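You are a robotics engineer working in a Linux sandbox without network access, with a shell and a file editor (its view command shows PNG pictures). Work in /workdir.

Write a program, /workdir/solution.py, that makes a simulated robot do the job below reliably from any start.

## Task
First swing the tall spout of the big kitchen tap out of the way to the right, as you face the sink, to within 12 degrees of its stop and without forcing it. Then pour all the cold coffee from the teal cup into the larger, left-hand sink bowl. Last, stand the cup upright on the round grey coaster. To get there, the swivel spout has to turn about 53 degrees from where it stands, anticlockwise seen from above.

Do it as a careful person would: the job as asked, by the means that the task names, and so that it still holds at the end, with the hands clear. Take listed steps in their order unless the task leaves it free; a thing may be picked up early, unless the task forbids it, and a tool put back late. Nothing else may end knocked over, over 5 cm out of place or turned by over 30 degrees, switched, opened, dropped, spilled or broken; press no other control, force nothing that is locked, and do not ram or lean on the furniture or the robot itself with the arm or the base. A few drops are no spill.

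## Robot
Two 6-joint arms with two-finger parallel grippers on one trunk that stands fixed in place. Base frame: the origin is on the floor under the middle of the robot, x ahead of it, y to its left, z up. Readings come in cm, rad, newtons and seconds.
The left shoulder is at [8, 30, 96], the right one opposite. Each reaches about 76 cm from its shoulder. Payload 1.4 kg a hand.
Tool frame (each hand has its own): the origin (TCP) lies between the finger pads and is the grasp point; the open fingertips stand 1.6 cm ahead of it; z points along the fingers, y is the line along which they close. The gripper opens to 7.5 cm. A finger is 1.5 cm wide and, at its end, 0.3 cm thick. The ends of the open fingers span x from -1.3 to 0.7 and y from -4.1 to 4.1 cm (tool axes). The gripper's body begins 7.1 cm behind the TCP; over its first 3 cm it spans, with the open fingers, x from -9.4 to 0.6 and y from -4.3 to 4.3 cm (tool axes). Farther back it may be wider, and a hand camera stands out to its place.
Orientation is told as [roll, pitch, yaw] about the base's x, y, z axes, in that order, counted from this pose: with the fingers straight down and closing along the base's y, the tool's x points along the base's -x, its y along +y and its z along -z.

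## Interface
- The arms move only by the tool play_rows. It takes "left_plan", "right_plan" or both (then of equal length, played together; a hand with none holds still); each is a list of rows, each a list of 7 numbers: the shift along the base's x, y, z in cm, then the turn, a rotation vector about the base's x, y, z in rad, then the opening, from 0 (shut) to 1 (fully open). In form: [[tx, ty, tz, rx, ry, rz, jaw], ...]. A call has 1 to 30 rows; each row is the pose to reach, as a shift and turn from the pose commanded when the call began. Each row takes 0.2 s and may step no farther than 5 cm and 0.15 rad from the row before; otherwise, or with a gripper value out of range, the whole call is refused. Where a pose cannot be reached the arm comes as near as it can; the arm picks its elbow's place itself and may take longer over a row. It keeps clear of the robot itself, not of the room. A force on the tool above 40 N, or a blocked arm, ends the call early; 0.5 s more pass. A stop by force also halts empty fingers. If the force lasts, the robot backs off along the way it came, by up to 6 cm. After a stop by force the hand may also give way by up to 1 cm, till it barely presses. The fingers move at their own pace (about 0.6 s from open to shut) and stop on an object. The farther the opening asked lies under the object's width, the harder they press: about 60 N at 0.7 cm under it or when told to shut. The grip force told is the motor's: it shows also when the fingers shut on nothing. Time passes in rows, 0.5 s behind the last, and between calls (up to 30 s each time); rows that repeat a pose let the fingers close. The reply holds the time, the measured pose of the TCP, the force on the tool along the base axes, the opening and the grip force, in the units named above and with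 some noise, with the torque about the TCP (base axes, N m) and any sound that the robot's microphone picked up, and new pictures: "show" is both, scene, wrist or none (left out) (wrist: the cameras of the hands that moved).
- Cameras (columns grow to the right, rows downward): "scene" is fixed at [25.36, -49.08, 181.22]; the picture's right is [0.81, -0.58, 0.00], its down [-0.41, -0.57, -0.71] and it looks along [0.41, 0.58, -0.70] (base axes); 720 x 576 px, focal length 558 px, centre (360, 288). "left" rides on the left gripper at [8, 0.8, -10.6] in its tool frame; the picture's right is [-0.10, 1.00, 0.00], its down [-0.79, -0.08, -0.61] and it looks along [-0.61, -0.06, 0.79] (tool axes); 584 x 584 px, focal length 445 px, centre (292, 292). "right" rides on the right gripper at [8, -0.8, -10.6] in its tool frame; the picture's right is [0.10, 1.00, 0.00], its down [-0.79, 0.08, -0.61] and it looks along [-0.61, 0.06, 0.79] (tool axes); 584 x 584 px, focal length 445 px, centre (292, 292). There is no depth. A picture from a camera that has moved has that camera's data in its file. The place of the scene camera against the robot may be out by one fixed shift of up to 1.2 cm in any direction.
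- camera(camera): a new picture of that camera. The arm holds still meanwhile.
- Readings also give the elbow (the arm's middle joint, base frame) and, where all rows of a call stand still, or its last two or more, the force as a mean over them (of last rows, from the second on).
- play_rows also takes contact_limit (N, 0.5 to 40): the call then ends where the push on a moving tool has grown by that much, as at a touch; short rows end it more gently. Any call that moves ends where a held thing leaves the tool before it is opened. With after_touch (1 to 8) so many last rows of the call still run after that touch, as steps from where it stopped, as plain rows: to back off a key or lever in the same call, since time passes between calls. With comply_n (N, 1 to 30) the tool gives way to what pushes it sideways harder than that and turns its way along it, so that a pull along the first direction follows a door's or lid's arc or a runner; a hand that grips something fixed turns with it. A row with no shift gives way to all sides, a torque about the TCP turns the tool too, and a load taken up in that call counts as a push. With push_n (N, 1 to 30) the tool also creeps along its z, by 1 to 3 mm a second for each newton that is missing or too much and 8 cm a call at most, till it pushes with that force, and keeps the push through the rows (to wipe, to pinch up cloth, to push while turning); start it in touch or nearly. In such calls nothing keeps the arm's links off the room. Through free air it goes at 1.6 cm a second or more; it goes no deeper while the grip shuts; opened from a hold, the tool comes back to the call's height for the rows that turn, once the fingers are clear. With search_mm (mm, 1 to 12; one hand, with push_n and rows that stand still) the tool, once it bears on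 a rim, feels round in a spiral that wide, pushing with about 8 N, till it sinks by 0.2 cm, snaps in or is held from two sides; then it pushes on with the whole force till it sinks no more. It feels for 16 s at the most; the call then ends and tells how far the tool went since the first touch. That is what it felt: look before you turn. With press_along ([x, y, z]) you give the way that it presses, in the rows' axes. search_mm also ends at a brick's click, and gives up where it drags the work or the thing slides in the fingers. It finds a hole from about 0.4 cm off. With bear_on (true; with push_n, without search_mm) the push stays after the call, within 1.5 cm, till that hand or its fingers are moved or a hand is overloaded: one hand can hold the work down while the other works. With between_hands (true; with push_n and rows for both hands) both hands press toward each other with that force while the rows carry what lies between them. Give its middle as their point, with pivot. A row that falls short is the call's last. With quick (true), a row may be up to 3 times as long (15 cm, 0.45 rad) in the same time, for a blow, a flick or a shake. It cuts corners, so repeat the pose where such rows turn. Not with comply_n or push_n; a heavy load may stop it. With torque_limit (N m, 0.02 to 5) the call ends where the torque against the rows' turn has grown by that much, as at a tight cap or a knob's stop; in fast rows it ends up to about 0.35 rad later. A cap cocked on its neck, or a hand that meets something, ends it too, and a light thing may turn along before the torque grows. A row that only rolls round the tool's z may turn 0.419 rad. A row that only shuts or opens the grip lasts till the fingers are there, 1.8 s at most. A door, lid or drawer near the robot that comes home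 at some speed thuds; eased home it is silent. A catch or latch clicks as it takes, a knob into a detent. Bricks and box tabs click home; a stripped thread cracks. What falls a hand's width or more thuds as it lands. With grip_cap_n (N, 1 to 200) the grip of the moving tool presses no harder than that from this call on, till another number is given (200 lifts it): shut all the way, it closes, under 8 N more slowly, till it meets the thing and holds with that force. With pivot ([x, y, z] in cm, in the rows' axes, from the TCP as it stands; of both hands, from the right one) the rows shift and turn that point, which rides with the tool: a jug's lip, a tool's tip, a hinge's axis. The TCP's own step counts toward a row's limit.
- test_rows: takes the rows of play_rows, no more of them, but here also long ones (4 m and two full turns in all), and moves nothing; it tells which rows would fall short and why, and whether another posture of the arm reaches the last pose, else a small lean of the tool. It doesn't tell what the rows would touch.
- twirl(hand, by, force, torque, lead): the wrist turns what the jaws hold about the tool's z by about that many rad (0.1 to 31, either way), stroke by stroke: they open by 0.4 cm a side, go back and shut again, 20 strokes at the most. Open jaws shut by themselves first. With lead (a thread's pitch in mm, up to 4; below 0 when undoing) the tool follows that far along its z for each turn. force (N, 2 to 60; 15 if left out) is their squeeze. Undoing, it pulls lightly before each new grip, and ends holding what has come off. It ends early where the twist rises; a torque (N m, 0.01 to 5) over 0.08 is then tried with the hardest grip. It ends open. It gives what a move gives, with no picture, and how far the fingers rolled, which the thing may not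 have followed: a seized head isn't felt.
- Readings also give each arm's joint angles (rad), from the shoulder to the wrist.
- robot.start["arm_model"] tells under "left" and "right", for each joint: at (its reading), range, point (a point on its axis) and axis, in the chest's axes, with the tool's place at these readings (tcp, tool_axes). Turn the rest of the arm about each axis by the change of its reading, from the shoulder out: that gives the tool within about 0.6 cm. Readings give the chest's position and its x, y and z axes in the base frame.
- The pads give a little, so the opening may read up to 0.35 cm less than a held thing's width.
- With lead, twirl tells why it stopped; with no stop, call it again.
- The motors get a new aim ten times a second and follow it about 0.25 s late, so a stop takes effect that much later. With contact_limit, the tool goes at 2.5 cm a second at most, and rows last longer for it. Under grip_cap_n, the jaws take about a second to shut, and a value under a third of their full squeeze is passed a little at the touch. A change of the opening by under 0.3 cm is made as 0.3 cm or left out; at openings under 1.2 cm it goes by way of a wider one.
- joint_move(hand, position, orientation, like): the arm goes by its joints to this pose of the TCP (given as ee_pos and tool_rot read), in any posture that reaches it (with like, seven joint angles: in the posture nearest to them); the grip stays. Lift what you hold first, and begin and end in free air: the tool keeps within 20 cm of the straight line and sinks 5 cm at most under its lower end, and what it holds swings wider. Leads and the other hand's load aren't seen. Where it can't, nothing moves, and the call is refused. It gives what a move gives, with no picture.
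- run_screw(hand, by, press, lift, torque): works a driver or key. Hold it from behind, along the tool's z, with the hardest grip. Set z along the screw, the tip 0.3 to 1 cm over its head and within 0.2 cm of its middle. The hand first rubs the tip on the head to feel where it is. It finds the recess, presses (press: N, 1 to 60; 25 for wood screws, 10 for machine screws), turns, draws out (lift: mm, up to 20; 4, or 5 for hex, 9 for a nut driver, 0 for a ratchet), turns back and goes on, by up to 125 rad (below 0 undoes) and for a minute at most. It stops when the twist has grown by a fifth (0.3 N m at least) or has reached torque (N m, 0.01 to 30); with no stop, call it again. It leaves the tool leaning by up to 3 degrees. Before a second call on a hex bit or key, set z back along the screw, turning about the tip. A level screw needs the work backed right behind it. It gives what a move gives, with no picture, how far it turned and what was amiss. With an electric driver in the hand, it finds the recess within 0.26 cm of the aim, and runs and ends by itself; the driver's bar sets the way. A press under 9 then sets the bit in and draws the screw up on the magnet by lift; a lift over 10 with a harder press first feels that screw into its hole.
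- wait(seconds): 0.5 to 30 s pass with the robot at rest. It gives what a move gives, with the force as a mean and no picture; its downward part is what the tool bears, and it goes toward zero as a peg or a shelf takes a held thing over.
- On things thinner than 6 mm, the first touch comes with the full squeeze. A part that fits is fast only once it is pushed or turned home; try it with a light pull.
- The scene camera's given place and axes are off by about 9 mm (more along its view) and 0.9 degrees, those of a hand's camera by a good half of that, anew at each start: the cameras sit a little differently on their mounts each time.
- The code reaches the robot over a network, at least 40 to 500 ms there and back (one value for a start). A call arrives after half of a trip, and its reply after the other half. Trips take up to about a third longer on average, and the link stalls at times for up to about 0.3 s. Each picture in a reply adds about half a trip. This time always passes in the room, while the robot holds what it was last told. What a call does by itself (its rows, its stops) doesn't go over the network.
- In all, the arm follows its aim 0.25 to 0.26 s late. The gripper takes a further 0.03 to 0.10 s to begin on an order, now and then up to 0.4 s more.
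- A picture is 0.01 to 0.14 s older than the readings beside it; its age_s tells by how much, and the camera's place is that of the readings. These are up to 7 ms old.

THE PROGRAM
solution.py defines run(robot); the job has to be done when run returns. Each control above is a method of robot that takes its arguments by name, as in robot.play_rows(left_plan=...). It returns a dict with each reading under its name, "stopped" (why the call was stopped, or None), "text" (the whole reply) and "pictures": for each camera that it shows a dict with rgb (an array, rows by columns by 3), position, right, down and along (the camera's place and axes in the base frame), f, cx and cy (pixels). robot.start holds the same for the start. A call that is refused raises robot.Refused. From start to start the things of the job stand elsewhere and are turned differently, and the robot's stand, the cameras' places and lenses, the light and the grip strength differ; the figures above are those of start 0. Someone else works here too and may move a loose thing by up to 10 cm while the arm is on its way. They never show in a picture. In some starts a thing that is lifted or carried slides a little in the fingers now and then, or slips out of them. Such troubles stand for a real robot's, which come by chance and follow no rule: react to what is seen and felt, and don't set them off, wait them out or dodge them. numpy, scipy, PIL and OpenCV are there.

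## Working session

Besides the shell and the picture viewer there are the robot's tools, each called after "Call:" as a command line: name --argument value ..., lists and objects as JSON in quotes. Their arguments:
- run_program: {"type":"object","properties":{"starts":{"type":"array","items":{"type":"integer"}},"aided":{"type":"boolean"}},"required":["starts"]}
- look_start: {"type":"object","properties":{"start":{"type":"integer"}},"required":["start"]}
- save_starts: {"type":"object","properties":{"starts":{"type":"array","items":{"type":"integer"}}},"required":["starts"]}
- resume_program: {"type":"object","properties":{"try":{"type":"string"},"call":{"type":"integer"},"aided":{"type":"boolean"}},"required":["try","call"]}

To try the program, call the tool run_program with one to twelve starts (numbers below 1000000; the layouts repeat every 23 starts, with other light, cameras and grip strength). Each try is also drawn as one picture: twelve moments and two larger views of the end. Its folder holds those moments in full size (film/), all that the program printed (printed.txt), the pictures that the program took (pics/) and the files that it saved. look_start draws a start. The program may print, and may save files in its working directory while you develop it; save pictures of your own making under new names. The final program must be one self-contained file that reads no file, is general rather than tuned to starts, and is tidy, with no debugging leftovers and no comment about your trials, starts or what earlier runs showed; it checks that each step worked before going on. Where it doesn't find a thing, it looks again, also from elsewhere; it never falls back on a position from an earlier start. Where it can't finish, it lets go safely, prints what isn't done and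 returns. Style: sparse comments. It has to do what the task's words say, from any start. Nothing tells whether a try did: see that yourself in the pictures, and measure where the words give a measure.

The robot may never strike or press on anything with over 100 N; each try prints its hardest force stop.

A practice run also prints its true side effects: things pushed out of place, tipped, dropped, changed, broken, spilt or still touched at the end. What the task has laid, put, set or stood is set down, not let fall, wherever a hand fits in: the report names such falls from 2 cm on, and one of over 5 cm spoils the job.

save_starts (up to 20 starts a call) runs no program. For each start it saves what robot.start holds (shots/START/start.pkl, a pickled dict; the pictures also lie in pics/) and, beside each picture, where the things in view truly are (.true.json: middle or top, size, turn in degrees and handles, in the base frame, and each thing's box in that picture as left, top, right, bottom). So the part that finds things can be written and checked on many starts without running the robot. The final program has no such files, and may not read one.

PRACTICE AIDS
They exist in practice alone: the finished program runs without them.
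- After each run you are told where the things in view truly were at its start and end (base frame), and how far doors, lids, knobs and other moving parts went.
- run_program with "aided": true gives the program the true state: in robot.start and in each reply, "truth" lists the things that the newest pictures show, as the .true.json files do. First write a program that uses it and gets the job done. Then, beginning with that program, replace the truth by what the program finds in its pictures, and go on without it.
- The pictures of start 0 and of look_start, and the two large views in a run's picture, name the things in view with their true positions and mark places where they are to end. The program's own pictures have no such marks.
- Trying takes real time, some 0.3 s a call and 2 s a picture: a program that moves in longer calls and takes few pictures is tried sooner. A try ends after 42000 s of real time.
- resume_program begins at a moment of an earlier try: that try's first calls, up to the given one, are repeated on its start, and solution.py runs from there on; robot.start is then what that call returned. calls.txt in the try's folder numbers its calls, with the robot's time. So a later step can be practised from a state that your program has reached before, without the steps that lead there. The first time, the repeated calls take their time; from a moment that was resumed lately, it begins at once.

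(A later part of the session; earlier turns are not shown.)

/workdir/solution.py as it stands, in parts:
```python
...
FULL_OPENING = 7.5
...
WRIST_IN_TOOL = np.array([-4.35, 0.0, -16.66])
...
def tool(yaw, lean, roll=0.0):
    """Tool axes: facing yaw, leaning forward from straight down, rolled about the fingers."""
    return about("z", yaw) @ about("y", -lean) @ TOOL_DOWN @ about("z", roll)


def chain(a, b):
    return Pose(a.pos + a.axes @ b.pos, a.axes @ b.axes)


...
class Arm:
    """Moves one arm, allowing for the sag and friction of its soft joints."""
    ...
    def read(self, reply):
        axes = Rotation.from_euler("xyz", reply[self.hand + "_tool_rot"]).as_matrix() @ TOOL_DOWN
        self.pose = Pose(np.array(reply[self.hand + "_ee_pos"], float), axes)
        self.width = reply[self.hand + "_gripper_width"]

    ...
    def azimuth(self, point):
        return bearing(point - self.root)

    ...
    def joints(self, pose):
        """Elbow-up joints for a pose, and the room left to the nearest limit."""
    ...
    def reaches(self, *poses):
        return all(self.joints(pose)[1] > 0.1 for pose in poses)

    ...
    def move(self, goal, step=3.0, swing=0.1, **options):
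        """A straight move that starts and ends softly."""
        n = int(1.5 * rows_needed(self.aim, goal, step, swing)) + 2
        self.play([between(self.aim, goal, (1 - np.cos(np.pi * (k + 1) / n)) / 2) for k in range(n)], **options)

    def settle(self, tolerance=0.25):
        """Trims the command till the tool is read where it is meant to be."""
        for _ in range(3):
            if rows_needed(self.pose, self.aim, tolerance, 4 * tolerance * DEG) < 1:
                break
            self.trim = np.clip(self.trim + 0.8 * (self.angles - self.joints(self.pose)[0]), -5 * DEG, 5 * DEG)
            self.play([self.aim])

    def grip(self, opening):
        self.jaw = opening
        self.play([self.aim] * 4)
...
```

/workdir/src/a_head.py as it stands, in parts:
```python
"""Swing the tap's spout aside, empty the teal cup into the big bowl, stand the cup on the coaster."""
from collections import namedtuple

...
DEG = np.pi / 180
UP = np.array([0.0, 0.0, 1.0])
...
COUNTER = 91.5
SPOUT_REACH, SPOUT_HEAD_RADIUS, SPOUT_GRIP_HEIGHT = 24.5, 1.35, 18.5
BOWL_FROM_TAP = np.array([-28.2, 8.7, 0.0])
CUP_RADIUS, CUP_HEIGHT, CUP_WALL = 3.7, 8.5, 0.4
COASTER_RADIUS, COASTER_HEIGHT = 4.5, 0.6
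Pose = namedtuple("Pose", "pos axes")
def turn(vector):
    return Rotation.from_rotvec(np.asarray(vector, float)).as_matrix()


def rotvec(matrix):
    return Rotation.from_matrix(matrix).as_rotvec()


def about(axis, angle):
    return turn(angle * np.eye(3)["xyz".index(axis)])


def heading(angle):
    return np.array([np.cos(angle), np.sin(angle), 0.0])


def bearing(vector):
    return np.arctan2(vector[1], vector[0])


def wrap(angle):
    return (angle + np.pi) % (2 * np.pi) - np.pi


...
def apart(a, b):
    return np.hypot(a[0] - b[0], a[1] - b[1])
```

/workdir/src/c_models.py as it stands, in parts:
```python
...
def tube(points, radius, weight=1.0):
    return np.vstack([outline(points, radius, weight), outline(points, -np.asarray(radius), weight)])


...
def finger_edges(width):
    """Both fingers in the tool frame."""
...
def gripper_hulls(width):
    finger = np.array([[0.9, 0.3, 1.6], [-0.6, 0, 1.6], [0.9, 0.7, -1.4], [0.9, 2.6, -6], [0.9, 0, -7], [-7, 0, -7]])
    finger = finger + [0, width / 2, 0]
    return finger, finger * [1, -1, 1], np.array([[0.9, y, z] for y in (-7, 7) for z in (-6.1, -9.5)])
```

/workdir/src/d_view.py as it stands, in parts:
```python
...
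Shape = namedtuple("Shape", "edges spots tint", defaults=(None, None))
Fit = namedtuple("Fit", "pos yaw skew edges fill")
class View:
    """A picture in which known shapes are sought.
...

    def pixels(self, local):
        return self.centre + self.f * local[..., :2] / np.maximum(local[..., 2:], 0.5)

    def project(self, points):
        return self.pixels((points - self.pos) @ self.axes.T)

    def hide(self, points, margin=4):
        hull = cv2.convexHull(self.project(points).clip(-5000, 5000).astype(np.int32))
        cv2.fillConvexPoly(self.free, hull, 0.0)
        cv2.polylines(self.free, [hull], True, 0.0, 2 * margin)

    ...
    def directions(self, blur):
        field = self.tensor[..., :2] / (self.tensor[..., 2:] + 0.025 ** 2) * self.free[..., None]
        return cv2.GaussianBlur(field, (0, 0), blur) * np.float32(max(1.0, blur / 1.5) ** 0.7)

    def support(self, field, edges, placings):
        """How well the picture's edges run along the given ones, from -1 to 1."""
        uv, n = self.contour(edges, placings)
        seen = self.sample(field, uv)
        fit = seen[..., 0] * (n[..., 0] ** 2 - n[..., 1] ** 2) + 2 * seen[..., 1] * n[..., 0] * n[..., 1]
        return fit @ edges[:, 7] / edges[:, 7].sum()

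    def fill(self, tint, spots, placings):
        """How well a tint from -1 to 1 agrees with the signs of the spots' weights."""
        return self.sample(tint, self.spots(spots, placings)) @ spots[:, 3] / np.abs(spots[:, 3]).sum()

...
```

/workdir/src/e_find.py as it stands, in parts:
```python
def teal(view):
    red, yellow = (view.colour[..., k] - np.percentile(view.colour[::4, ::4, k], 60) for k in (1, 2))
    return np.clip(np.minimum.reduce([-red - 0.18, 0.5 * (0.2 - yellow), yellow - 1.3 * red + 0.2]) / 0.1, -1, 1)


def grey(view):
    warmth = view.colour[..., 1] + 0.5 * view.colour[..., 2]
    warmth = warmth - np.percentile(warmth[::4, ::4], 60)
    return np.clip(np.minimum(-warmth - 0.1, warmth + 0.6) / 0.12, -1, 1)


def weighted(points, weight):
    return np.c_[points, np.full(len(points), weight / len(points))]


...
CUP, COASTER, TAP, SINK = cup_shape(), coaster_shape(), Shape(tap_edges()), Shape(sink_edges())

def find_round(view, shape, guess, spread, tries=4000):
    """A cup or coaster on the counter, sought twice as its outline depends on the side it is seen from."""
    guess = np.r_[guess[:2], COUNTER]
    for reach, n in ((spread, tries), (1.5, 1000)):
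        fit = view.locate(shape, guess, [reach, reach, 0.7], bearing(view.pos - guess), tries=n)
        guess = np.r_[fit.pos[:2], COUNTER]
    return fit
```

```bash
cd /workdir && df -h . | tail -1 && python - <<'E'
import re
p='src/d_view.py';s=open(p).read()
s=s.replace('''    def pixels(self, local):''','''    def within(self, frame):
        """The same view, told in another frame."""
        view = copy.copy(self)
        view.pos, view.anchor = (self.pos - frame.pos) @ frame.axes, (self.anchor - frame.pos) @ frame.axes
        view.axes = self.axes @ frame.axes
        return view

    def levelled(self, skew):
        """The same view, with a skew taken out."""
        view = copy.copy(self)
        view.pos, view.axes = self.anchor + turn(skew) @ (self.pos - self.anchor), self.axes @ turn(-skew)
        return view

    def pixels(self, local):''')
s=s.replace('''        hull = cv2.convexHull(self.project(points).clip(-5000, 5000).astype(np.int32))
''','''        hull = cv2.convexHull(self.project(points).clip(-5000, 5000).astype(np.int32))
''')
open(p,'w').write(s)
p='src/a_head.py';s=open(p).read()
s=s.replace('from collections','import copy\nfrom collections');open(p,'w').write(s)
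p='src/e_find.py';s=open(p).read()
s=s[:s.index('def find_round')]
s=s.replace('''    warmth = view.colour[..., 1] + 0.5 * view.colour[..., 2]
    warmth = warmth - np.percentile(warmth[::4, ::4], 60)
    return np.clip(np.minimum(-warmth - 0.1, warmth + 0.6) / 0.12, -1, 1)
''','''    light, red, yellow = (view.colour[..., k] - np.percentile(view.colour[::4, ::4, k], 60) for k in range(3))
    return np.clip(np.minimum.reduce([-red - 0.5 * yellow - 0.1, 1.5 * (red + 0.3), 0.5 * (light + 0.7)]) / 0.12, -1, 1)
''')
s+='''def find_round(view, shape, guess, spread):
    """A cup or coaster on the counter, sought twice as its outline depends on the side it is seen from."""
    for reach, tries in ((spread, 8000 if spread > 3 else 3000), (1.0, 1000)):
        guess = np.r_[guess[:2], COUNTER]
        fit = view.locate(shape, guess, [reach, reach, 0.7], bearing(view.pos - guess), tries=tries)
        guess = fit.pos
    return fit


def find_cup(view, guess, spread):
    fit = find_round(view, CUP, guess, spread)
    return fit if fit.edges > 0.3 and fit.fill > 0.3 else None


def find_coaster(view, guess, spread):
    fit = find_round(view, COASTER, guess, spread)
    return fit if fit.edges > 0.45 and fit.fill > 0.3 else None


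def find_sink(view):
    fit = view.locate(SINK, [90, 0, COUNTER], [15, 20, 0.8], 0.0, 4 * DEG, tries=16000)
    return fit if fit.edges > 0.2 else None


def find_tap(view, guess, spread, yaw, yaw_spread):
    fit = view.locate(TAP, np.r_[guess[:2], COUNTER], [spread, spread, 0.7], yaw, yaw_spread, tries=12000)
    return fit if fit.edges > 0.3 else None


def cup_hull():
    return np.vstack([arc(CUP_RADIUS, z, 24) for z in (0, CUP_HEIGHT)])


def find_handle(view, cup):
    """Direction in which the cup's handle points."""
    view = view.levelled(cup.skew)
    loop = np.vstack([line([4, 0, 6.8], [6.4, 0, 6.8], 5), line([6.8, 0, 6.4], [6.8, 0, 2.6], 5),
                      line([6.4, 0, 2.2], [4, 0, 2.2], 5)])
    edges = np.vstack([tube(part, 0.5) for part in np.split(loop, 3)])
    body = copy.copy(view)
    body.free = view.free.copy()
    body.hide(cup.pos + cup_hull())
    angles = np.arange(0, 360, 4) * DEG
    placings = np.array([np.r_[cup.pos, angle, 0, 0, 0] for angle in angles])
    front = np.cos(angles - bearing(view.pos - cup.pos)) > 0
    merit = np.where(front, *(v.support(v.directions(1.5), edges, placings) for v in (view, body)))
    merit += view.fill(teal(view) * body.free, weighted(loop, 1), placings)
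    return angles[merit.argmax()]


def find_held(view, frame):
    """The cup's pose in the frame where it is expected, or None."""
    view = view.within(frame)
    fit = view.locate(CUP, np.zeros(3), [0.7] * 3, bearing(view.pos), skew=7 * DEG, tries=3000)
    if fit.edges < 0.2 or fit.fill < 0.2:
        return None
    return Pose(view.anchor + turn(-fit.skew) @ (fit.pos - view.anchor), turn(-fit.skew))
'''
open(p,'w').write(s)
E
cat > src/f_job.py <<'E'


# ---------------------------------------------------------------- the job

CAMERA_IN_TOOL, CAMERA_TILT = np.array([8.0, 0.0, -10.6]), 37.7 * DEG
SWING = 51 * DEG
FULL_WEIGHT, EMPTY_WEIGHT = 3.4, 2.6
RIM_OPENING = 4.5


class Failed(Exception):
    """A step can't be finished."""


class Slipped(Exception):
    """The cup is no longer in the fingers."""


def vantage(arm, target, dip, distance, aside=0.0, below=17 * DEG):
    """A pose from which the hand camera looks down on the target, under the fingertips."""
    yaw = arm.azimuth(target)
    for change in sorted(range(-30, 35, 5), key=abs):
        slope = dip + change * DEG
        eye = target - distance * (np.cos(slope) * heading(yaw + aside) - np.sin(slope) * UP)
        axes = tool(yaw, np.pi / 2 - CAMERA_TILT - slope + below)
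        pose = Pose(eye - axes @ CAMERA_IN_TOOL, axes)
        if arm.reaches(pose) and (eye - arm.root) @ heading(yaw) > 11 and slope >= 25 * DEG:
            return pose
    raise Failed("no place to look from")


def rim_hold(side, lean):
    """The cup in the tool frame, pinched by its left (1) or right (-1) wall."""
    axes = tool(0.0, lean).T
    return Pose(axes @ [-1.1, -3.2 * side, 1.6 - CUP_HEIGHT], axes)


def standing(held, foot, yaw, skew=np.zeros(3)):
    """The tool pose that stands a held cup upright on this spot."""
    axes = about("z", yaw) @ held.axes.T
    return Pose(foot - axes @ held.pos, turn(-skew * [1, 1, 0]) @ axes)


def backed_out(pose, height):
    """Up and back along the middle of the wedge-shaped fingers."""
    return Pose(pose.pos + height * (UP - 0.55 * heading(bearing(pose.axes[:, 2]))), pose.axes)


class Job:
    def __init__(self, robot):
        self.robot = robot
        self.left, self.right = Arm(robot, "left"), Arm(robot, "right")
        self.sink = self.held = self.side = self.source = self.coaster = None
        self.weight = FULL_WEIGHT
        self.undone = ["swing the spout aside", "pour the coffee into the big bowl", "stand the cup on the coaster"]

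    # Looking

    def scene(self):
        return View(self.robot.camera(camera="scene")["pictures"]["scene"])

    def look(self, arm):
        picture = self.robot.camera(camera=arm.hand)["pictures"][arm.hand]
        view = View(picture, arm.pose.pos, arm.pose.axes @ arm.mount)
        for hull in gripper_hulls(arm.width):
            view.hide(arm.pose.pos + hull @ arm.pose.axes.T)
        return view

    def survey(self, arm, target):
        """Views from the scene camera, then from the hand in several directions."""
        yield self.scene()
        for angle in (0, 25 * DEG, -25 * DEG):
            aim = arm.root + about("z", angle) @ (target - arm.root)
            arm.move(vantage(arm, aim, 42 * DEG, 0.85 * apart(aim, arm.root), below=12 * DEG))
            yield self.look(arm)
        self.park(arm)
        yield self.scene()

    def calibrate(self, arm):
        """Finds how the hand camera sits on its mount, from where it shows the fingers."""
        view = self.look(arm).within(arm.pose)
        view.free = np.ones_like(view.free)
        fit = view.locate(Shape(finger_edges(arm.width)), np.zeros(3), [0.5] * 3, skew=0.1 * DEG)
        if fit.edges > 0.45:
            arm.mount = arm.mount - fit.pos

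    def park(self, arm):
        if arm.aim.pos[2] < COUNTER + 10:
            arm.move(Pose(np.r_[arm.aim.pos[:2], COUNTER + 10.5], tool(arm.azimuth(arm.aim.pos), 10 * DEG)))
        arm.move(Pose(arm.root + [22, 0, 11], tool(0.0, 20 * DEG)))

    def beside_sink(self):
        return chain(self.sink, Pose(np.array([-42.0, 43.0, 0.0]), np.eye(3))).pos

    # The spout

    def at_spout(self, pivot, angle, back, lean, aside=0.0):
        head = pivot + SPOUT_REACH * heading(angle) + SPOUT_GRIP_HEIGHT * UP
        yaw = self.right.azimuth(head)
        return Pose(head + about("z", yaw) @ [-back, aside, 0], tool(yaw, lean))

    def inspect_tap(self, pivot, angle, back, spread, angle_spread):
        for lean in (65 * DEG, 72 * DEG) if back > 15 else (75 * DEG, 68 * DEG):
            self.right.move(self.at_spout(pivot, angle, back, lean))
            tap = find_tap(self.look(self.right), pivot, spread, angle, angle_spread)
            if tap:
                return tap
            back += 4
        return None

    def seek_tap(self):
        for view in self.survey(self.right, np.array([65.0, -10.0, COUNTER])):
            sink = find_sink(view)
            tap = sink and find_tap(view, sink.pos, 1.5, sink.yaw + np.pi, 25 * DEG)
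            tap = tap and self.inspect_tap(tap.pos, tap.yaw, 22, 2.5, 6 * DEG)
            tap = tap and self.inspect_tap(tap.pos, tap.yaw, 8, 1.5, 3 * DEG)
            if tap:
                self.sink = Pose(np.r_[(sink.pos[:2] + tap.pos[:2]) / 2, COUNTER], about("z", sink.yaw))
                return tap
        raise Failed("the tap was not found")

    def push_spout(self, tap, angle):
        arm, trim, opening = self.right, self.right.trim, 3.6
        arm.move(self.at_spout(tap.pos, tap.yaw, 6, 92 * DEG))
        arm.move(self.at_spout(tap.pos, tap.yaw, -1.5, 92 * DEG), step=1.5)
        arm.grip(opening)
        play = opening / 2 - SPOUT_HEAD_RADIUS
        for first, last in ((0.0, 0.6), (0.6, 1.0)):
            angles = tap.yaw + angle * np.linspace(first, last, int(angle * (last - first) / (2 * DEG)) + 3)[1:]
            arm.play([self.at_spout(tap.pos, a, -1.5, 92 * DEG, -play) for a in angles])
            arm.settle(0.4)
        arm.trim = trim
        arm.grip(FULL_OPENING)
        arm.move(self.at_spout(tap.pos, tap.yaw + angle, 6, 92 * DEG), step=1.5)

    def swing_spout(self):
        tap = self.seek_tap()
        origin, turned = tap.pos + SPOUT_REACH * heading(tap.yaw), 0.0
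        for _ in range(3):
            self.push_spout(tap, SWING - turned)
            angle = tap.yaw + SWING - turned
            tap = self.inspect_tap(tap.pos, angle, 8, 1.5, 5 * DEG) or self.inspect_tap(tap.pos, angle, 24, 1.5, 25 * DEG)
            if not tap:
                raise Failed("the spout was not seen after the swing")
            chord = apart(tap.pos + SPOUT_REACH * heading(tap.yaw), origin)
            turned = 2 * np.arcsin(min(1.0, chord / (2 * SPOUT_REACH)))
            print(f"The spout has turned by {turned / DEG:.1f} degrees.")
            if turned > SWING - 3.5 * DEG:
                self.right.move(self.at_spout(tap.pos, tap.yaw, 22, 65 * DEG))
                self.park(self.right)
                return
        raise Failed("the spout did not turn far enough")

    # Taking the cup

    def follow_cup(self, cup):
        """Looks at the cup from above till it is where it was last seen."""
        for _ in range(3):
            self.left.move(vantage(self.left, cup.pos + 4.25 * UP, 50 * DEG, 31))
            view = self.look(self.left)
            cup, before = find_cup(view, cup.pos, 5), cup
            if not cup or apart(cup.pos, before.pos) < 5:
                return cup and (cup, view)
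        return None

    def seek_cup(self):
        seen = self.source and self.follow_cup(self.source)
        for view in () if seen else self.survey(self.left, self.beside_sink()):
            cup = find_cup(view, self.beside_sink(), 12)
            seen = cup and self.follow_cup(cup)
            if seen:
                break
        if not seen:
            raise Failed("the cup was not found standing on the counter")
        self.source = seen[0]
        return seen

    def choose_hold(self, cup, handle):
        """Side, lean and yaw of a pinch that keeps the handle away from the fingers and from the lip."""
        options = []
        for side in (1, -1):
            for lean in np.array([50, 55, 60]) * DEG:
                for offset in np.arange(-30, 31, 5) * DEG:
                    yaw = self.left.azimuth(cup.pos) + offset
                    grasp = standing(rim_hold(side, lean), cup.pos, yaw)
                    gap = abs(wrap(handle - yaw - side * np.pi / 2))
                    if gap > 55 * DEG and self.left.reaches(grasp, Pose(grasp.pos + 4 * UP, grasp.axes)):
                        cost = abs(offset) + 4 * lean + 2 * max(0, gap - 150 * DEG) + 0.5 * max(0, 80 * DEG - gap)
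                        options.append((cost, side, lean, yaw))
        if not options:
            raise Failed("the cup is out of reach")
        return min(options)[1:]

    def check_hold(self):
        """Updates how the cup sits in the fingers; gives the view, with the cup masked."""
        arm = self.left
        view = self.look(arm)
        change = arm.width > 0.25 and find_held(view, chain(arm.pose, self.held))
        if not change:
            raise Slipped
        self.held = chain(self.held, change)
        arm.load_at = self.held.pos + 4 * self.held.axes[:, 2]
        cup = chain(arm.pose, self.held)
        view.hide(cup.pos + cup_hull() @ cup.axes.T)
        return view

    def pick_cup(self):
        arm = self.left
        for _ in range(5):
            arm.jaw = RIM_OPENING
            cup, view = self.seek_cup()
            self.side, lean, yaw = self.choose_hold(cup, find_handle(view, cup))
            held = rim_hold(self.side, lean)
            arm.move(backed_out(standing(held, cup.pos, yaw, cup.skew), 5.5))
            near = find_cup(self.look(arm), cup.pos, 2)
            if not near or apart(near.pos, cup.pos) > 2.5:
                continue
            grasp = standing(held, near.pos, yaw, near.skew)
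            arm.move(backed_out(grasp, 4))
            arm.settle()
            arm.move(grasp, step=1.0)
            arm.settle()
            self.skew = near.skew
            if find_held(self.look(arm), chain(arm.pose, held)):
                arm.grip(0.0)
                if 0.25 < arm.width < 1.8:
                    self.held, self.yaw, self.free_trim = held, yaw, arm.trim
                    arm.load_at = held.pos + 4 * held.axes[:, 2]
                    arm.play([grasp] * 3, load=self.weight)
                    arm.move(backed_out(grasp, 3), step=0.8)
                    arm.settle(0.5)
                    self.check_hold()
                    return
                arm.grip(RIM_OPENING)
            arm.move(backed_out(grasp, 6), step=1.5)
        raise Failed("the cup could not be gripped")

    # Pouring

    def carry(self, foot, step=1.6):
        yaw = self.left.azimuth(foot) + self.side * 3.2 / apart(foot, self.left.root)
        self.left.move(standing(self.held, foot, yaw, self.skew), step=step, swing=0.06)

    def tipping(self, t):
        """Tool pose at a stage of the pour, with the cup's lip kept over the bowl."""
        arm = self.left
        bowl = self.sink.pos + self.sink.axes @ BOWL_FROM_TAP
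        lip = arm.root + min(np.clip(apart(bowl, arm.root), 58, 65), 57 + 20 * t) * heading(arm.azimuth(bowl))
        lip[2] = COUNTER + 11 - 3 * t
        lean = np.arctan2(-self.held.axes[0, 2], -self.held.axes[2, 2])
        axes = tool(0.0, lean + (100 * DEG - lean) * t, self.side * 1.92 * t)
        to_lip = axes @ (self.held.pos + self.held.axes @ [0, -self.side * CUP_RADIUS, CUP_HEIGHT])
        to_wrist = axes @ WRIST_IN_TOOL - to_lip
        swing = about("z", arm.azimuth(lip) + np.arcsin(to_wrist[1] / apart(lip, arm.root)))
        return Pose(lip - swing @ to_lip, swing @ axes)

    def pour(self):
        arm = self.left
        here = (chain(arm.aim, self.held).pos - self.sink.pos) @ self.sink.axes
        for y in (here[1], 24.0):
            self.carry(self.sink.pos + self.sink.axes @ [min(here[0], -41.0), y, 3.0])
        arm.move(self.tipping(0.0), step=1.6, swing=0.06)
        self.check_hold()
        arm.play([self.tipping(t) for t in np.linspace(0, 0.35, 12)])
        arm.play([self.tipping(t) for t in np.linspace(0.35, 1, 28)], load=EMPTY_WEIGHT)
        arm.play([arm.aim] * 10)
        self.check_hold()
        tilt = np.arccos(chain(arm.pose, self.held).axes[2, 2])
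        print(f"The cup is tipped by {tilt / DEG:.0f} degrees.")
        self.weight = EMPTY_WEIGHT
        arm.play([self.tipping(t) for t in np.linspace(1, 0, 24)])
        self.check_hold()
        self.carry(self.sink.pos + self.sink.axes @ [-44.0, 24.0, 4.0])
        return tilt > 98 * DEG

    # Setting the cup down

    def seek_coaster(self):
        for view in self.survey(self.left, self.beside_sink()):
            coaster = find_coaster(view, self.beside_sink(), 10)
            if coaster:
                return coaster
        raise Failed("the coaster was not found")

    def follow_coaster(self, coaster):
        arm = self.left
        for _ in range(3):
            arm.move(vantage(arm, coaster.pos, 42 * DEG, 29, self.side * 18 * DEG, 12 * DEG))
            coaster, before = find_coaster(self.check_hold(), coaster.pos, 5), coaster
            if not coaster or apart(coaster.pos, before.pos) < 4:
                return coaster
        return None

    def set_down(self, foot):
        arm = self.left
        self.carry(foot + 2.5 * UP)
        arm.settle()
        self.check_hold()
        self.carry(foot + 0.8 * UP, step=0.6)
        arm.settle()
        self.carry(foot, step=0.3)
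        arm.trim = self.free_trim
        arm.play([arm.aim] * 5, load=0.0)
        arm.grip(RIM_OPENING)
        self.held = None
        arm.move(backed_out(arm.aim, 6), step=1.2)

    def run(self):
        for arm in (self.right, self.left):
            arm.jaw = FULL_OPENING
            self.park(arm)
            self.calibrate(arm)
        self.swing_spout()
        self.pick_cup()
        self.pour()
        coaster = self.follow_coaster(self.seek_coaster())
        self.skew = coaster.skew
        self.set_down(coaster.pos + COASTER_HEIGHT * UP)
        self.left.move(vantage(self.left, coaster.pos + 3 * UP, 55 * DEG, 32))
        self.look(self.left)
        self.park(self.left)
        self.scene()


def run(robot):
    Job(robot).run()
E
cat > src/shim.py <<'E'


# ==== development only
import pickle, sys, traceback
OVERRIDE = True
_LOG, _T = [], {}
np.set_printoptions(precision=2, suppress=True, linewidth=200)


def _truth(r):
    for t in r.get("truth") or []:
        _T[t["name"]] = t


def _true(kind):
    t = _T.get({"cup": "teal coffee cup", "coaster": "slate coaster", "tap": "swivel spout", "sink": "swivel spout"}[kind])
    if not t: return None
    if kind == "cup": return np.r_[(np.array(t["centre"]) - 1.8 * heading(t["yaw"] * DEG))[:2], COUNTER], t["yaw"] * DEG
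    if kind == "coaster": return np.r_[t["centre"][:2], COUNTER], 0.0
    return np.array(t["pivot"]), (204 + t["now"]) * DEG if kind == "tap" else 0.0


class _Robot:
    def __init__(self, robot):
        self.r, self.start, self.Refused, self.n = robot, robot.start, robot.Refused, 0
        _truth(robot.start)

    def __getattr__(self, name):
        def call(**kw):
            r = getattr(self.r, name)(**kw)
            self.n += 1
            _truth(r)
            if r.get("stopped"): print("   STOPPED", self.n, r["stopped"])
            for l in r["text"].split("\n"):
                if any(w in l for w in ("sound", "heard", "thud", "click")): print("   ", l)
            self.last = r
            return r
        return call


def _caller():
    return "/".join(f.name for f in traceback.extract_stack()[-6:-2] if f.name not in ("run", "<module>", "call"))


def _wrap():
    g = globals()
    look, scene, play, locate = Job.look, Job.scene, Arm.play, View.locate

    def note(job, view, arm):
        view.tag = job.robot.n
        _LOG.append(dict(n=job.robot.n, who=_caller(), cam=arm.hand if arm else "scene", truth=copy.deepcopy(_T),
                         fresh=[t["name"] for t in job.robot.last.get("truth") or []],
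                         pic={k: v for k, v in job.robot.last["pictures"][arm.hand if arm else "scene"].items() if k != "rgb"},
                         pose=arm and tuple(arm.pose), mount=arm and arm.mount.copy(), width=arm and arm.width,
                         held=job.held and tuple(job.held), side=job.side, sink=job.sink and tuple(job.sink), calls=[]))
        c = _T.get("teal coffee cup")
        if job.held and c and "teal coffee cup" in _LOG[-1]["fresh"]:
            print("   true cup", c["centre"], "tilt", c["tilt"], c["foot_top_z"], "yaw", c["yaw"])
        return view
    Job.look = lambda self, arm: note(self, look(self, arm), arm)
    Job.scene = lambda self: note(self, scene(self), None)

    def play2(self, poses, *a, **kw):
        room = min(self.joints(p)[1] for p in poses)
        try:
            play(self, poses, *a, **kw)
        finally:
            r = self.robot.last
            print("  ", self.robot.n, "t%.0f" % r["time"], _caller(), self.hand, self.aim.pos.round(1), "err", self.pose.pos - self.aim.pos,
                  (rotvec(self.pose.axes @ self.aim.axes.T) / DEG).round(1), "w", self.width, "F", r[self.hand + "_contact_force"],
                  "trim", (self.trim / DEG).round(1), "ROOM %.2f" % room if room < 0.03 else "")
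    Arm.play = play2

    def locate2(self, *a, **kw):
        g["_fit"] = locate(self, *a, **kw)
        return _fit
    View.locate = locate2

    def finder(kind):
        real = g["find_" + kind]

        def find(view, *a, **kw):
            fit = real(view, *a, **kw)
            _LOG[-1]["calls"].append((kind, a, kw, tuple(_fit), fit is not None))
            t = _true(kind)
            line = "FIT %s #%d %s %s pos %s yaw %.1f skew %s edges %.2f fill %.2f" % (
                kind, view.tag, _LOG[-1]["cam"], "ok" if fit else "NONE", _fit.pos, _fit.yaw / DEG, (_fit.skew / DEG).round(1), _fit.edges, _fit.fill)
            if t:
                err = _fit.pos - t[0]
                if kind == "tap":
                    err = err + SPOUT_REACH * (heading(_fit.yaw) - heading(t[1]))
                    line += " yawerr %.1f" % (wrap(_fit.yaw - t[1]) / DEG)
                line += " ERR %s" % err
                if OVERRIDE and (not fit or np.linalg.norm(err) > (7 if _LOG[-1]["cam"] == "scene" else 3)):
                    line += " OVERRIDE"
                    fit = Fit(t[0], t[1], np.zeros(3), 1.0, 1.0)
            print(line)
            return fit
        g["find_" + kind] = find
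    for kind in ("cup", "coaster", "tap", "sink"):
        finder(kind)
    handle, held, calibrate = find_handle, find_held, Job.calibrate

    def handle2(view, cup):
        h, t = handle(view, cup), _true("cup")
        print("FIT handle %.0f" % (wrap(h) / DEG), "ERR %.0f" % (wrap(h - t[1]) / DEG) if t else "")
        return t[1] if OVERRIDE and t else h

    def held2(view, frame):
        p = held(view, frame)
        _LOG[-1]["calls"].append(("held", (tuple(frame),), {}, tuple(_fit), p is not None))
        print("FIT held #%d" % view.tag, "ok" if p else "NONE", _fit.pos, (_fit.skew / DEG).round(1), "edges %.2f fill %.2f" % (_fit.edges, _fit.fill))
        return p

    def calibrate2(self, arm):
        calibrate(self, arm)
        print("FIT mount", arm.hand, arm.mount, "edges %.2f" % _fit.edges)
    g["find_handle"], g["find_held"], Job.calibrate = handle2, held2, calibrate2


_wrap()
_run = run


def run(robot):
    try:
        _run(_Robot(robot))
    except Exception:
        traceback.print_exc(file=sys.stdout)
    finally:
        pickle.dump(_LOG, open("log.pkl", "wb"))
E
cat > build.sh <<'E'
#!/bin/sh
cd /workdir; cat src/[a-f]_*.py > solution.py
[ "$1" = dev ] && cat src/shim.py >> solution.py
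[ "$1" = log ] && sed 's/^OVERRIDE = True/OVERRIDE = False/' src/shim.py >> solution.py
python -c "import solution" && wc -l solution.py
E
chmod +x build.sh; ./build.sh dev
```

```text
/dev/vda        252G  1.8G   80G   3% /
954 solution.py
```

Call:
run_program --starts '[0,4]' --aided true

```text
start 0: the program ran to its end; ended at 43 s after 22 calls; force stops 0; side effects: none; picture: runs/006_start0/film.png
truly, at the start (base frame, cm): swivel spout middle [89.0, -13.7, 113.7], turned to -35.0 degrees (shut -49.0, open 21.0); teal coffee cup middle [61.0, 25.9, 95.8], turned -105.0 degrees; sink middle [69.3, -6.6, 77.5], turned -90.0 degrees; slate coaster middle [47.3, 25.2, 91.8], turned 102.0 degrees; blue sponge middle [65.0, -28.7, 88.9]; cutlery drawer middle [64.6, 42.3, 77.7], slid to 0.0 (shut 0.0, open 44.5)
truly, at the end (base frame, cm): swivel spout middle [90.7, -20.6, 113.7], turned to 13.9 degrees (shut -49.0, open 21.0); teal coffee cup middle [61.0, 25.9, 95.8], turned -105.0 degrees; sink middle [69.3, -6.6, 77.5], turned -90.0 degrees; slate coaster middle [47.3, 25.2, 91.8], turned 102.0 degrees; blue sponge middle [65.0, -28.7, 88.9]; note card middle [94.6, -26.4, 106.6], turned -82.0 degrees; tap lever middle [96.5, -27.1, 100.5], turned to 0.0 degrees (shut 0.0, open 48.0); counter soap pump middle [94.8, -44.5, 97.3], slid to -0.0 (shut 0.0, open 1.3); hand soap pump middle [98.7, -36.5, 108.1], slid to -0.0 (shut 0.0, open 1.2); hand soap bottle middle [99.8, -36.5, 98.6], turned -90.0 degrees
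truly, parts that move: swivel spout turns from -49 (shut) to 21 (open) degrees: -35 at the start, -35.8 to 13.9 on the way, 13.9 at the end; cutlery drawer slides from 0 (shut) to 445 (open) mm: 0 at the start, 0 to 0 on the way, 0 at the end; tap lever turns from 0 (shut) to 48 (open) degrees: 0 at the start, 0 to 0 on the way, 0 at the end; hand soap pump slides from 0 (shut) to 12 (open) mm: -0 at the start, -0 to -0 on the way, -0 at the end; counter soap pump slides from 0 (shut) to 13 (open) mm: -0 at the start, -0 to -0 on the way, -0 at the end
im [0. 0. 0. 0. 0. 0.] 
   16 t31 swing_spout/push_spout/settle right [ 76.6 -24.  109.4] err [-0.09  0.37  0.09] [0.  0.  0.9] w 3.62 F [-6.8, 0.7, -0.7] trim [-0.4  0.2 -0.2 -0.  -0.9 -0.1] 
   17 t35 swing_spout/push_spout right [ 81.1 -31.5 109.4] err [-0.05  0.49 -2.84] [0.1 3.2 0.7] w 3.62 F [11.2, 1.6, -1.1] trim [-0.4  0.2 -0.2 -0.  -0.9 -0.1] ROOM -0.02
   18 t36 swing_spout/push_spout/settle right [ 81.1 -31.5 109.4] err [-0.2   0.43  0.74] [ 0.  -2.   0.7] w 3.62 F [4.7, 1.2, 0.5] trim [-0.7  2.2 -5.   2.2 -1.2 -0.1] ROOM -0.02
   19 t37 swing_spout/push_spout/settle right [ 81.1 -31.5 109.4] err [ 0.14  0.21 -3.17] [0.1 2.8 0.4] w 3.62 F [-4.4, 2.3, 1.1] trim [-0.8  5.  -5.   5.  -1.5 -0.2] ROOM -0.02
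   20 t38 swing_spout/push_spout/settle right [ 81.1 -31.5 109.4] err [ 0.13  0.15 -2.72] [0.1 2.3 0.3] w 3.62 F [2.4, 1.7, 2.3] trim [-0.9  5.  -5.   5.  -1.8 -0.2] ROOM -0.02
   21 t40 swing_spout/push_spout/grip right [ 81.1 -31.5 109.4] err [-0.1  -0.26 -1.17] [-0.   1.2 -0.1] w 7.5 F [-1.3, 0.3, -0.6] trim [0. 0. 0. 0. 0. 0.] ROOM -0.02
   STOPPED 22 stopped in row 10 (right hand): the arm was blocked; the commanded pose is now the measured one
   22 t43 swing_spout/push_spout/move right [ 73.1 -31.3 106.8] err [0. 0. 0.] [0. 0. 0.] w 7.5 F [-6.3, 0.1, -1.8] trim [0. 0. 0. 0. 0. 0.] ROOM 0.01
Traceback (most recent call last):
  File "solution.py", line 950, in run
    _run(_Robot(robot))
    ~~~~^^^^^^^^^^^^^^^
  File "solution.py", line 823, in run
    Job(robot).run()
    ~~~~~~~~~~~~~~^^
  File "solution.py", line 810, in run
    self.swing_spout()
    ~~~~~~~~~~~~~~~~^^
  File "solution.py", line 637, in swing_spout
    self.push_spout(tap, SWING - turned)
    ~~~~~~~~~~~~~~~^^^^^^^^^^^^^^^^^^^^^
  File "solution.py", line 631, in push_spout
    arm.move(self.at_spout(tap.pos, tap.yaw + angle, 6, 92 * DEG), step=1.5)
    ~~~~~~~~^^^^^^^^^^^^^^^^^^^^^^^^^^^^^^^^^^^^^^^^^^^^^^^^^^^^^^^^^^^^^^^^
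  File "solution.py", line 175, in move
    self.play([between(self.aim, goal, (1 - np.cos(np.pi * (k + 1) / n)) / 2) for k in range(n)], **options)
    ~~~~~~~~~^^^^^^^^^^^^^^^^^^^^^^^^^^^^^^^^^^^^^^^^^^^^^^^^^^^^^^^^^^^^^^^^^^^^^^^^^^^^^^^^^^^^^^^^^^^^^^^
  File "solution.py", line 889, in play2
    play(self, poses, *a, **kw)
    ~~~~^^^^^^^^^^^^^^^^^^^^^^^
  File "solution.py", line 170, in play
    raise Stopped(reply["stopped"])
<run_path>.Stopped: stopped in row 10 (right hand): the arm was blocked; the commanded pose is now the measured one

start 4: the program ran to its end; ended at 98 s after 48 calls; force stops 0; side effects: none; picture: runs/006_start4/film.png
truly, at the start (base frame, cm): swivel spout middle [79.0, 11.3, 113.7], turned to -35.0 degrees (shut -49.0, open 21.0); teal coffee cup middle [50.8, 52.4, 95.8], turned -16.0 degrees; sink middle [59.3, 18.4, 77.5], turned -90.0 degrees; slate coaster middle [35.6, 52.0, 91.8], turned 69.0 degrees; blue sponge middle [55.0, -3.7, 88.9]; sink stopper middle [51.0, 27.0, 69.4], turned -90.0 degrees; fork middle [63.8, 39.8, 102.6], turned -90.0 degrees; fork middle [62.3, 42.7, 102.4], turned 90.0 degrees; fork middle [65.3, 39.9, 102.5], turned -90.0 degrees; dessert spoon middle [64.8, -38.4, 100.8], turned 92.0 degrees; disposer plate middle [56.7, -19.3, 59.4], turned to 0.0 degrees (shut 0.0, open 360.0); dessert spoon middle [66.2, -38.4, 100.8], turned 93.0 degrees; pink rag middle [43.9, -49.1, 92.2], its own corners [[47.6, -37.6, 92.0], [56.3, -46.9, 91.8], [44.2, -62.6, 91.9], [30.7, -48.0, 91.9]], 86% lying open; dessert spoon middle [67.7, -38.4, 100.8], turned 93.0 degrees; red serving spoon middle [66.7, 43.5, 106.4], turned 103.0 degrees; dessert spoon middle [69.1, -38.4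, 100.8], turned 94.0 degrees
truly, at the end (base frame, cm): swivel spout middle [79.0, 11.1, 113.7], turned to -33.6 degrees (shut -49.0, open 21.0); teal coffee cup middle [50.8, 52.4, 95.8], turned -16.0 degrees; sink middle [59.3, 18.4, 77.5], turned -90.0 degrees; slate coaster middle [35.6, 52.0, 91.8], turned 69.0 degrees; blue sponge middle [55.0, -3.7, 88.9]; note card middle [84.6, -1.4, 106.6], turned -82.0 degrees; tap lever middle [86.5, -2.1, 100.5], turned to 0.0 degrees (shut 0.0, open 48.0); counter soap pump middle [84.8, -19.5, 97.3], slid to -0.0 (shut 0.0, open 1.3); hand soap pump middle [88.7, -11.5, 108.1], slid to -0.0 (shut 0.0, open 1.2); dessert spoon middle [64.8, -38.4, 100.8], turned 92.0 degrees; hand soap bottle middle [89.8, -11.5, 98.6], turned -90.0 degrees; filter tap lever middle [84.8, -31.0, 96.8], turned to -0.0 degrees (shut 0.0, open 50.0); fork middle [62.3, 42.7, 102.4], turned 90.0 degrees; fork middle [63.8, 39.8, 102.6], turned -90.0 degrees; fork middle [65.3, 39.9, 102.5], turned -90.0 degrees; red serving spoon middle [66.7, 43.5, 106.4], turned 103.0 degrees
truly, parts that move: swivel spout turns from -49 (shut) to 21 (open) degrees: -35 at the start, -35 to -33.6 on the way, -33.6 at the end; disposer plate turns from 0 (shut) to 360 (open) degrees: 0 at the start, 0 to 0 on the way, 0 at the end; cutlery drawer slides from 0 (shut) to 445 (open) mm: 0 at the start, 0 to 0 on the way, 0 at the end; tap lever turns from 0 (shut) to 48 (open) degrees: 0 at the start, 0 to 0 on the way, 0 at the end; hand soap pump slides from 0 (shut) to 12 (open) mm: -0 at the start, -0 to -0 on the way, -0 at the end; counter soap pump slides from 0 (shut) to 13 (open) mm: -0 at the start, -0 to -0 on the way, -0 at the end; filter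 tap lever turns from 0 (shut) to 50 (open) degrees: -0 at the start, -0 to -0 on the way, -0 at the end
 ] err [ 0.09 -0.06 -2.82] [ 2.   3.  -0.5] w 7.5 F [-4.1, -3.3, 0.2] trim [0. 0. 0. 0. 0. 0.] 
   37 t78 swing_spout/push_spout/move right [ 64.6  15.  110. ] err [-0.02 -0.07 -2.61] [ 2.1  2.6 -0.2] w 7.5 F [-6.2, -5.7, -1.6] trim [0. 0. 0. 0. 0. 0.] 
   38 t80 swing_spout/push_spout/grip right [ 64.6  15.  110. ] err [-0.48  0.6  -2.61] [2.  2.8 0.7] w 3.61 F [-6.7, -4.6, -0.7] trim [0. 0. 0. 0. 0. 0.] 
   39 t84 swing_spout/push_spout right [ 65.8   2.1 110. ] err [-0.06  0.02 -3.6 ] [2.  3.3 0.2] w 3.61 F [4.5, 3.0, 0.0] trim [0. 0. 0. 0. 0. 0.] 
   40 t85 swing_spout/push_spout/settle right [ 65.8   2.1 110. ] err [-0.13 -0.15 -1.19] [0.6 0.7 0.1] w 3.61 F [-3.7, -2.1, -3.2] trim [ 0.2 -1.1 -3.3  2.8 -0.3 -2.6] 
   41 t86 swing_spout/push_spout/settle right [ 65.8   2.1 110. ] err [-0.07 -0.17 -0.18] [-0.1  0.1 -0.3] w 3.61 F [0.3, -0.3, -1.8] trim [ 0.3 -1.1 -5.   4.5 -0.5 -3.3] 
   42 t89 swing_spout/push_spout right [ 69.8  -5.3 110. ] err [-0.14  0.03  0.94] [ 0.  -0.3 -0.1] w 3.61 F [-2.0, -0.5, 0.0] trim [ 0.3 -1.1 -5.   4.5 -0.5 -3.3] 
   43 t90 swing_spout/push_spout/settle right [ 69.8  -5.3 110. ] err [-0.02  0.07  0.67] [ 0.1 -0.6 -0.3] w 3.61 F [-0.1, -0.2, 2.0] trim [ 0.2 -0.6 -4.2  3.5 -0.3 -3.3] 
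   44 t91 swing_spout/push_spout/settle right [ 69.8  -5.3 110. ] err [0.03 0.01 0.15] [-0.  -0.2 -0.1] w 3.61 F [-7.5, -2.1, 0.8] trim [ 0.1 -0.5 -3.7  3.3  0.  -3.2] 
   45 t93 swing_spout/push_spout/grip right [ 69.8  -5.3 110. ] err [ 0.1   0.02 -2.46] [ 2.4  2.2 -0.3] w 7.5 F [2.4, 0.6, 1.8] trim [0. 0. 0. 0. 0. 0.] 
   46 t95 swing_spout/push_spout/move right [ 62.7  -7.7 110. ] err [-0.02 -0.09 -3.39] [ 2.1  2.8 -0.2] w 7.5 F [5.6, 2.1, -0.6] trim [0. 0. 0. 0. 0. 0.] 
   47 t97 swing_spout/inspect_tap/move right [ 60.8  -8.4 110. ] err [ 0.06 -0.07 -2.83] [ 2.6  2.  -1.1] w 7.5 F [-2.0, 0.1, -2.4] trim [0. 0. 0. 0. 0. 0.] 
FIT tap #48 right ok pos [88.05 11.05 90.42] yaw 207.6 skew [ 6.1 -2.6  2. ] edges 0.43 fill 0.00 yawerr 37.2 ERR [  3.   -14.11  -1.08] OVERRIDE
The spout has turned by 2.7 degrees.
Traceback (most recent call last):
  File "solution.py", line 950, in run
    _run(_Robot(robot))
    ~~~~^^^^^^^^^^^^^^^
  File "solution.py", line 823, in run
    Job(robot).run()
    ~~~~~~~~~~~~~~^^
  File "solution.py", line 810, in run
    self.swing_spout()
    ~~~~~~~~~~~~~~~~^^
  File "solution.py", line 649, in swing_spout
    raise Failed("the spout did not turn far enough")
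<run_path>.Failed: the spout did not turn far enough
```

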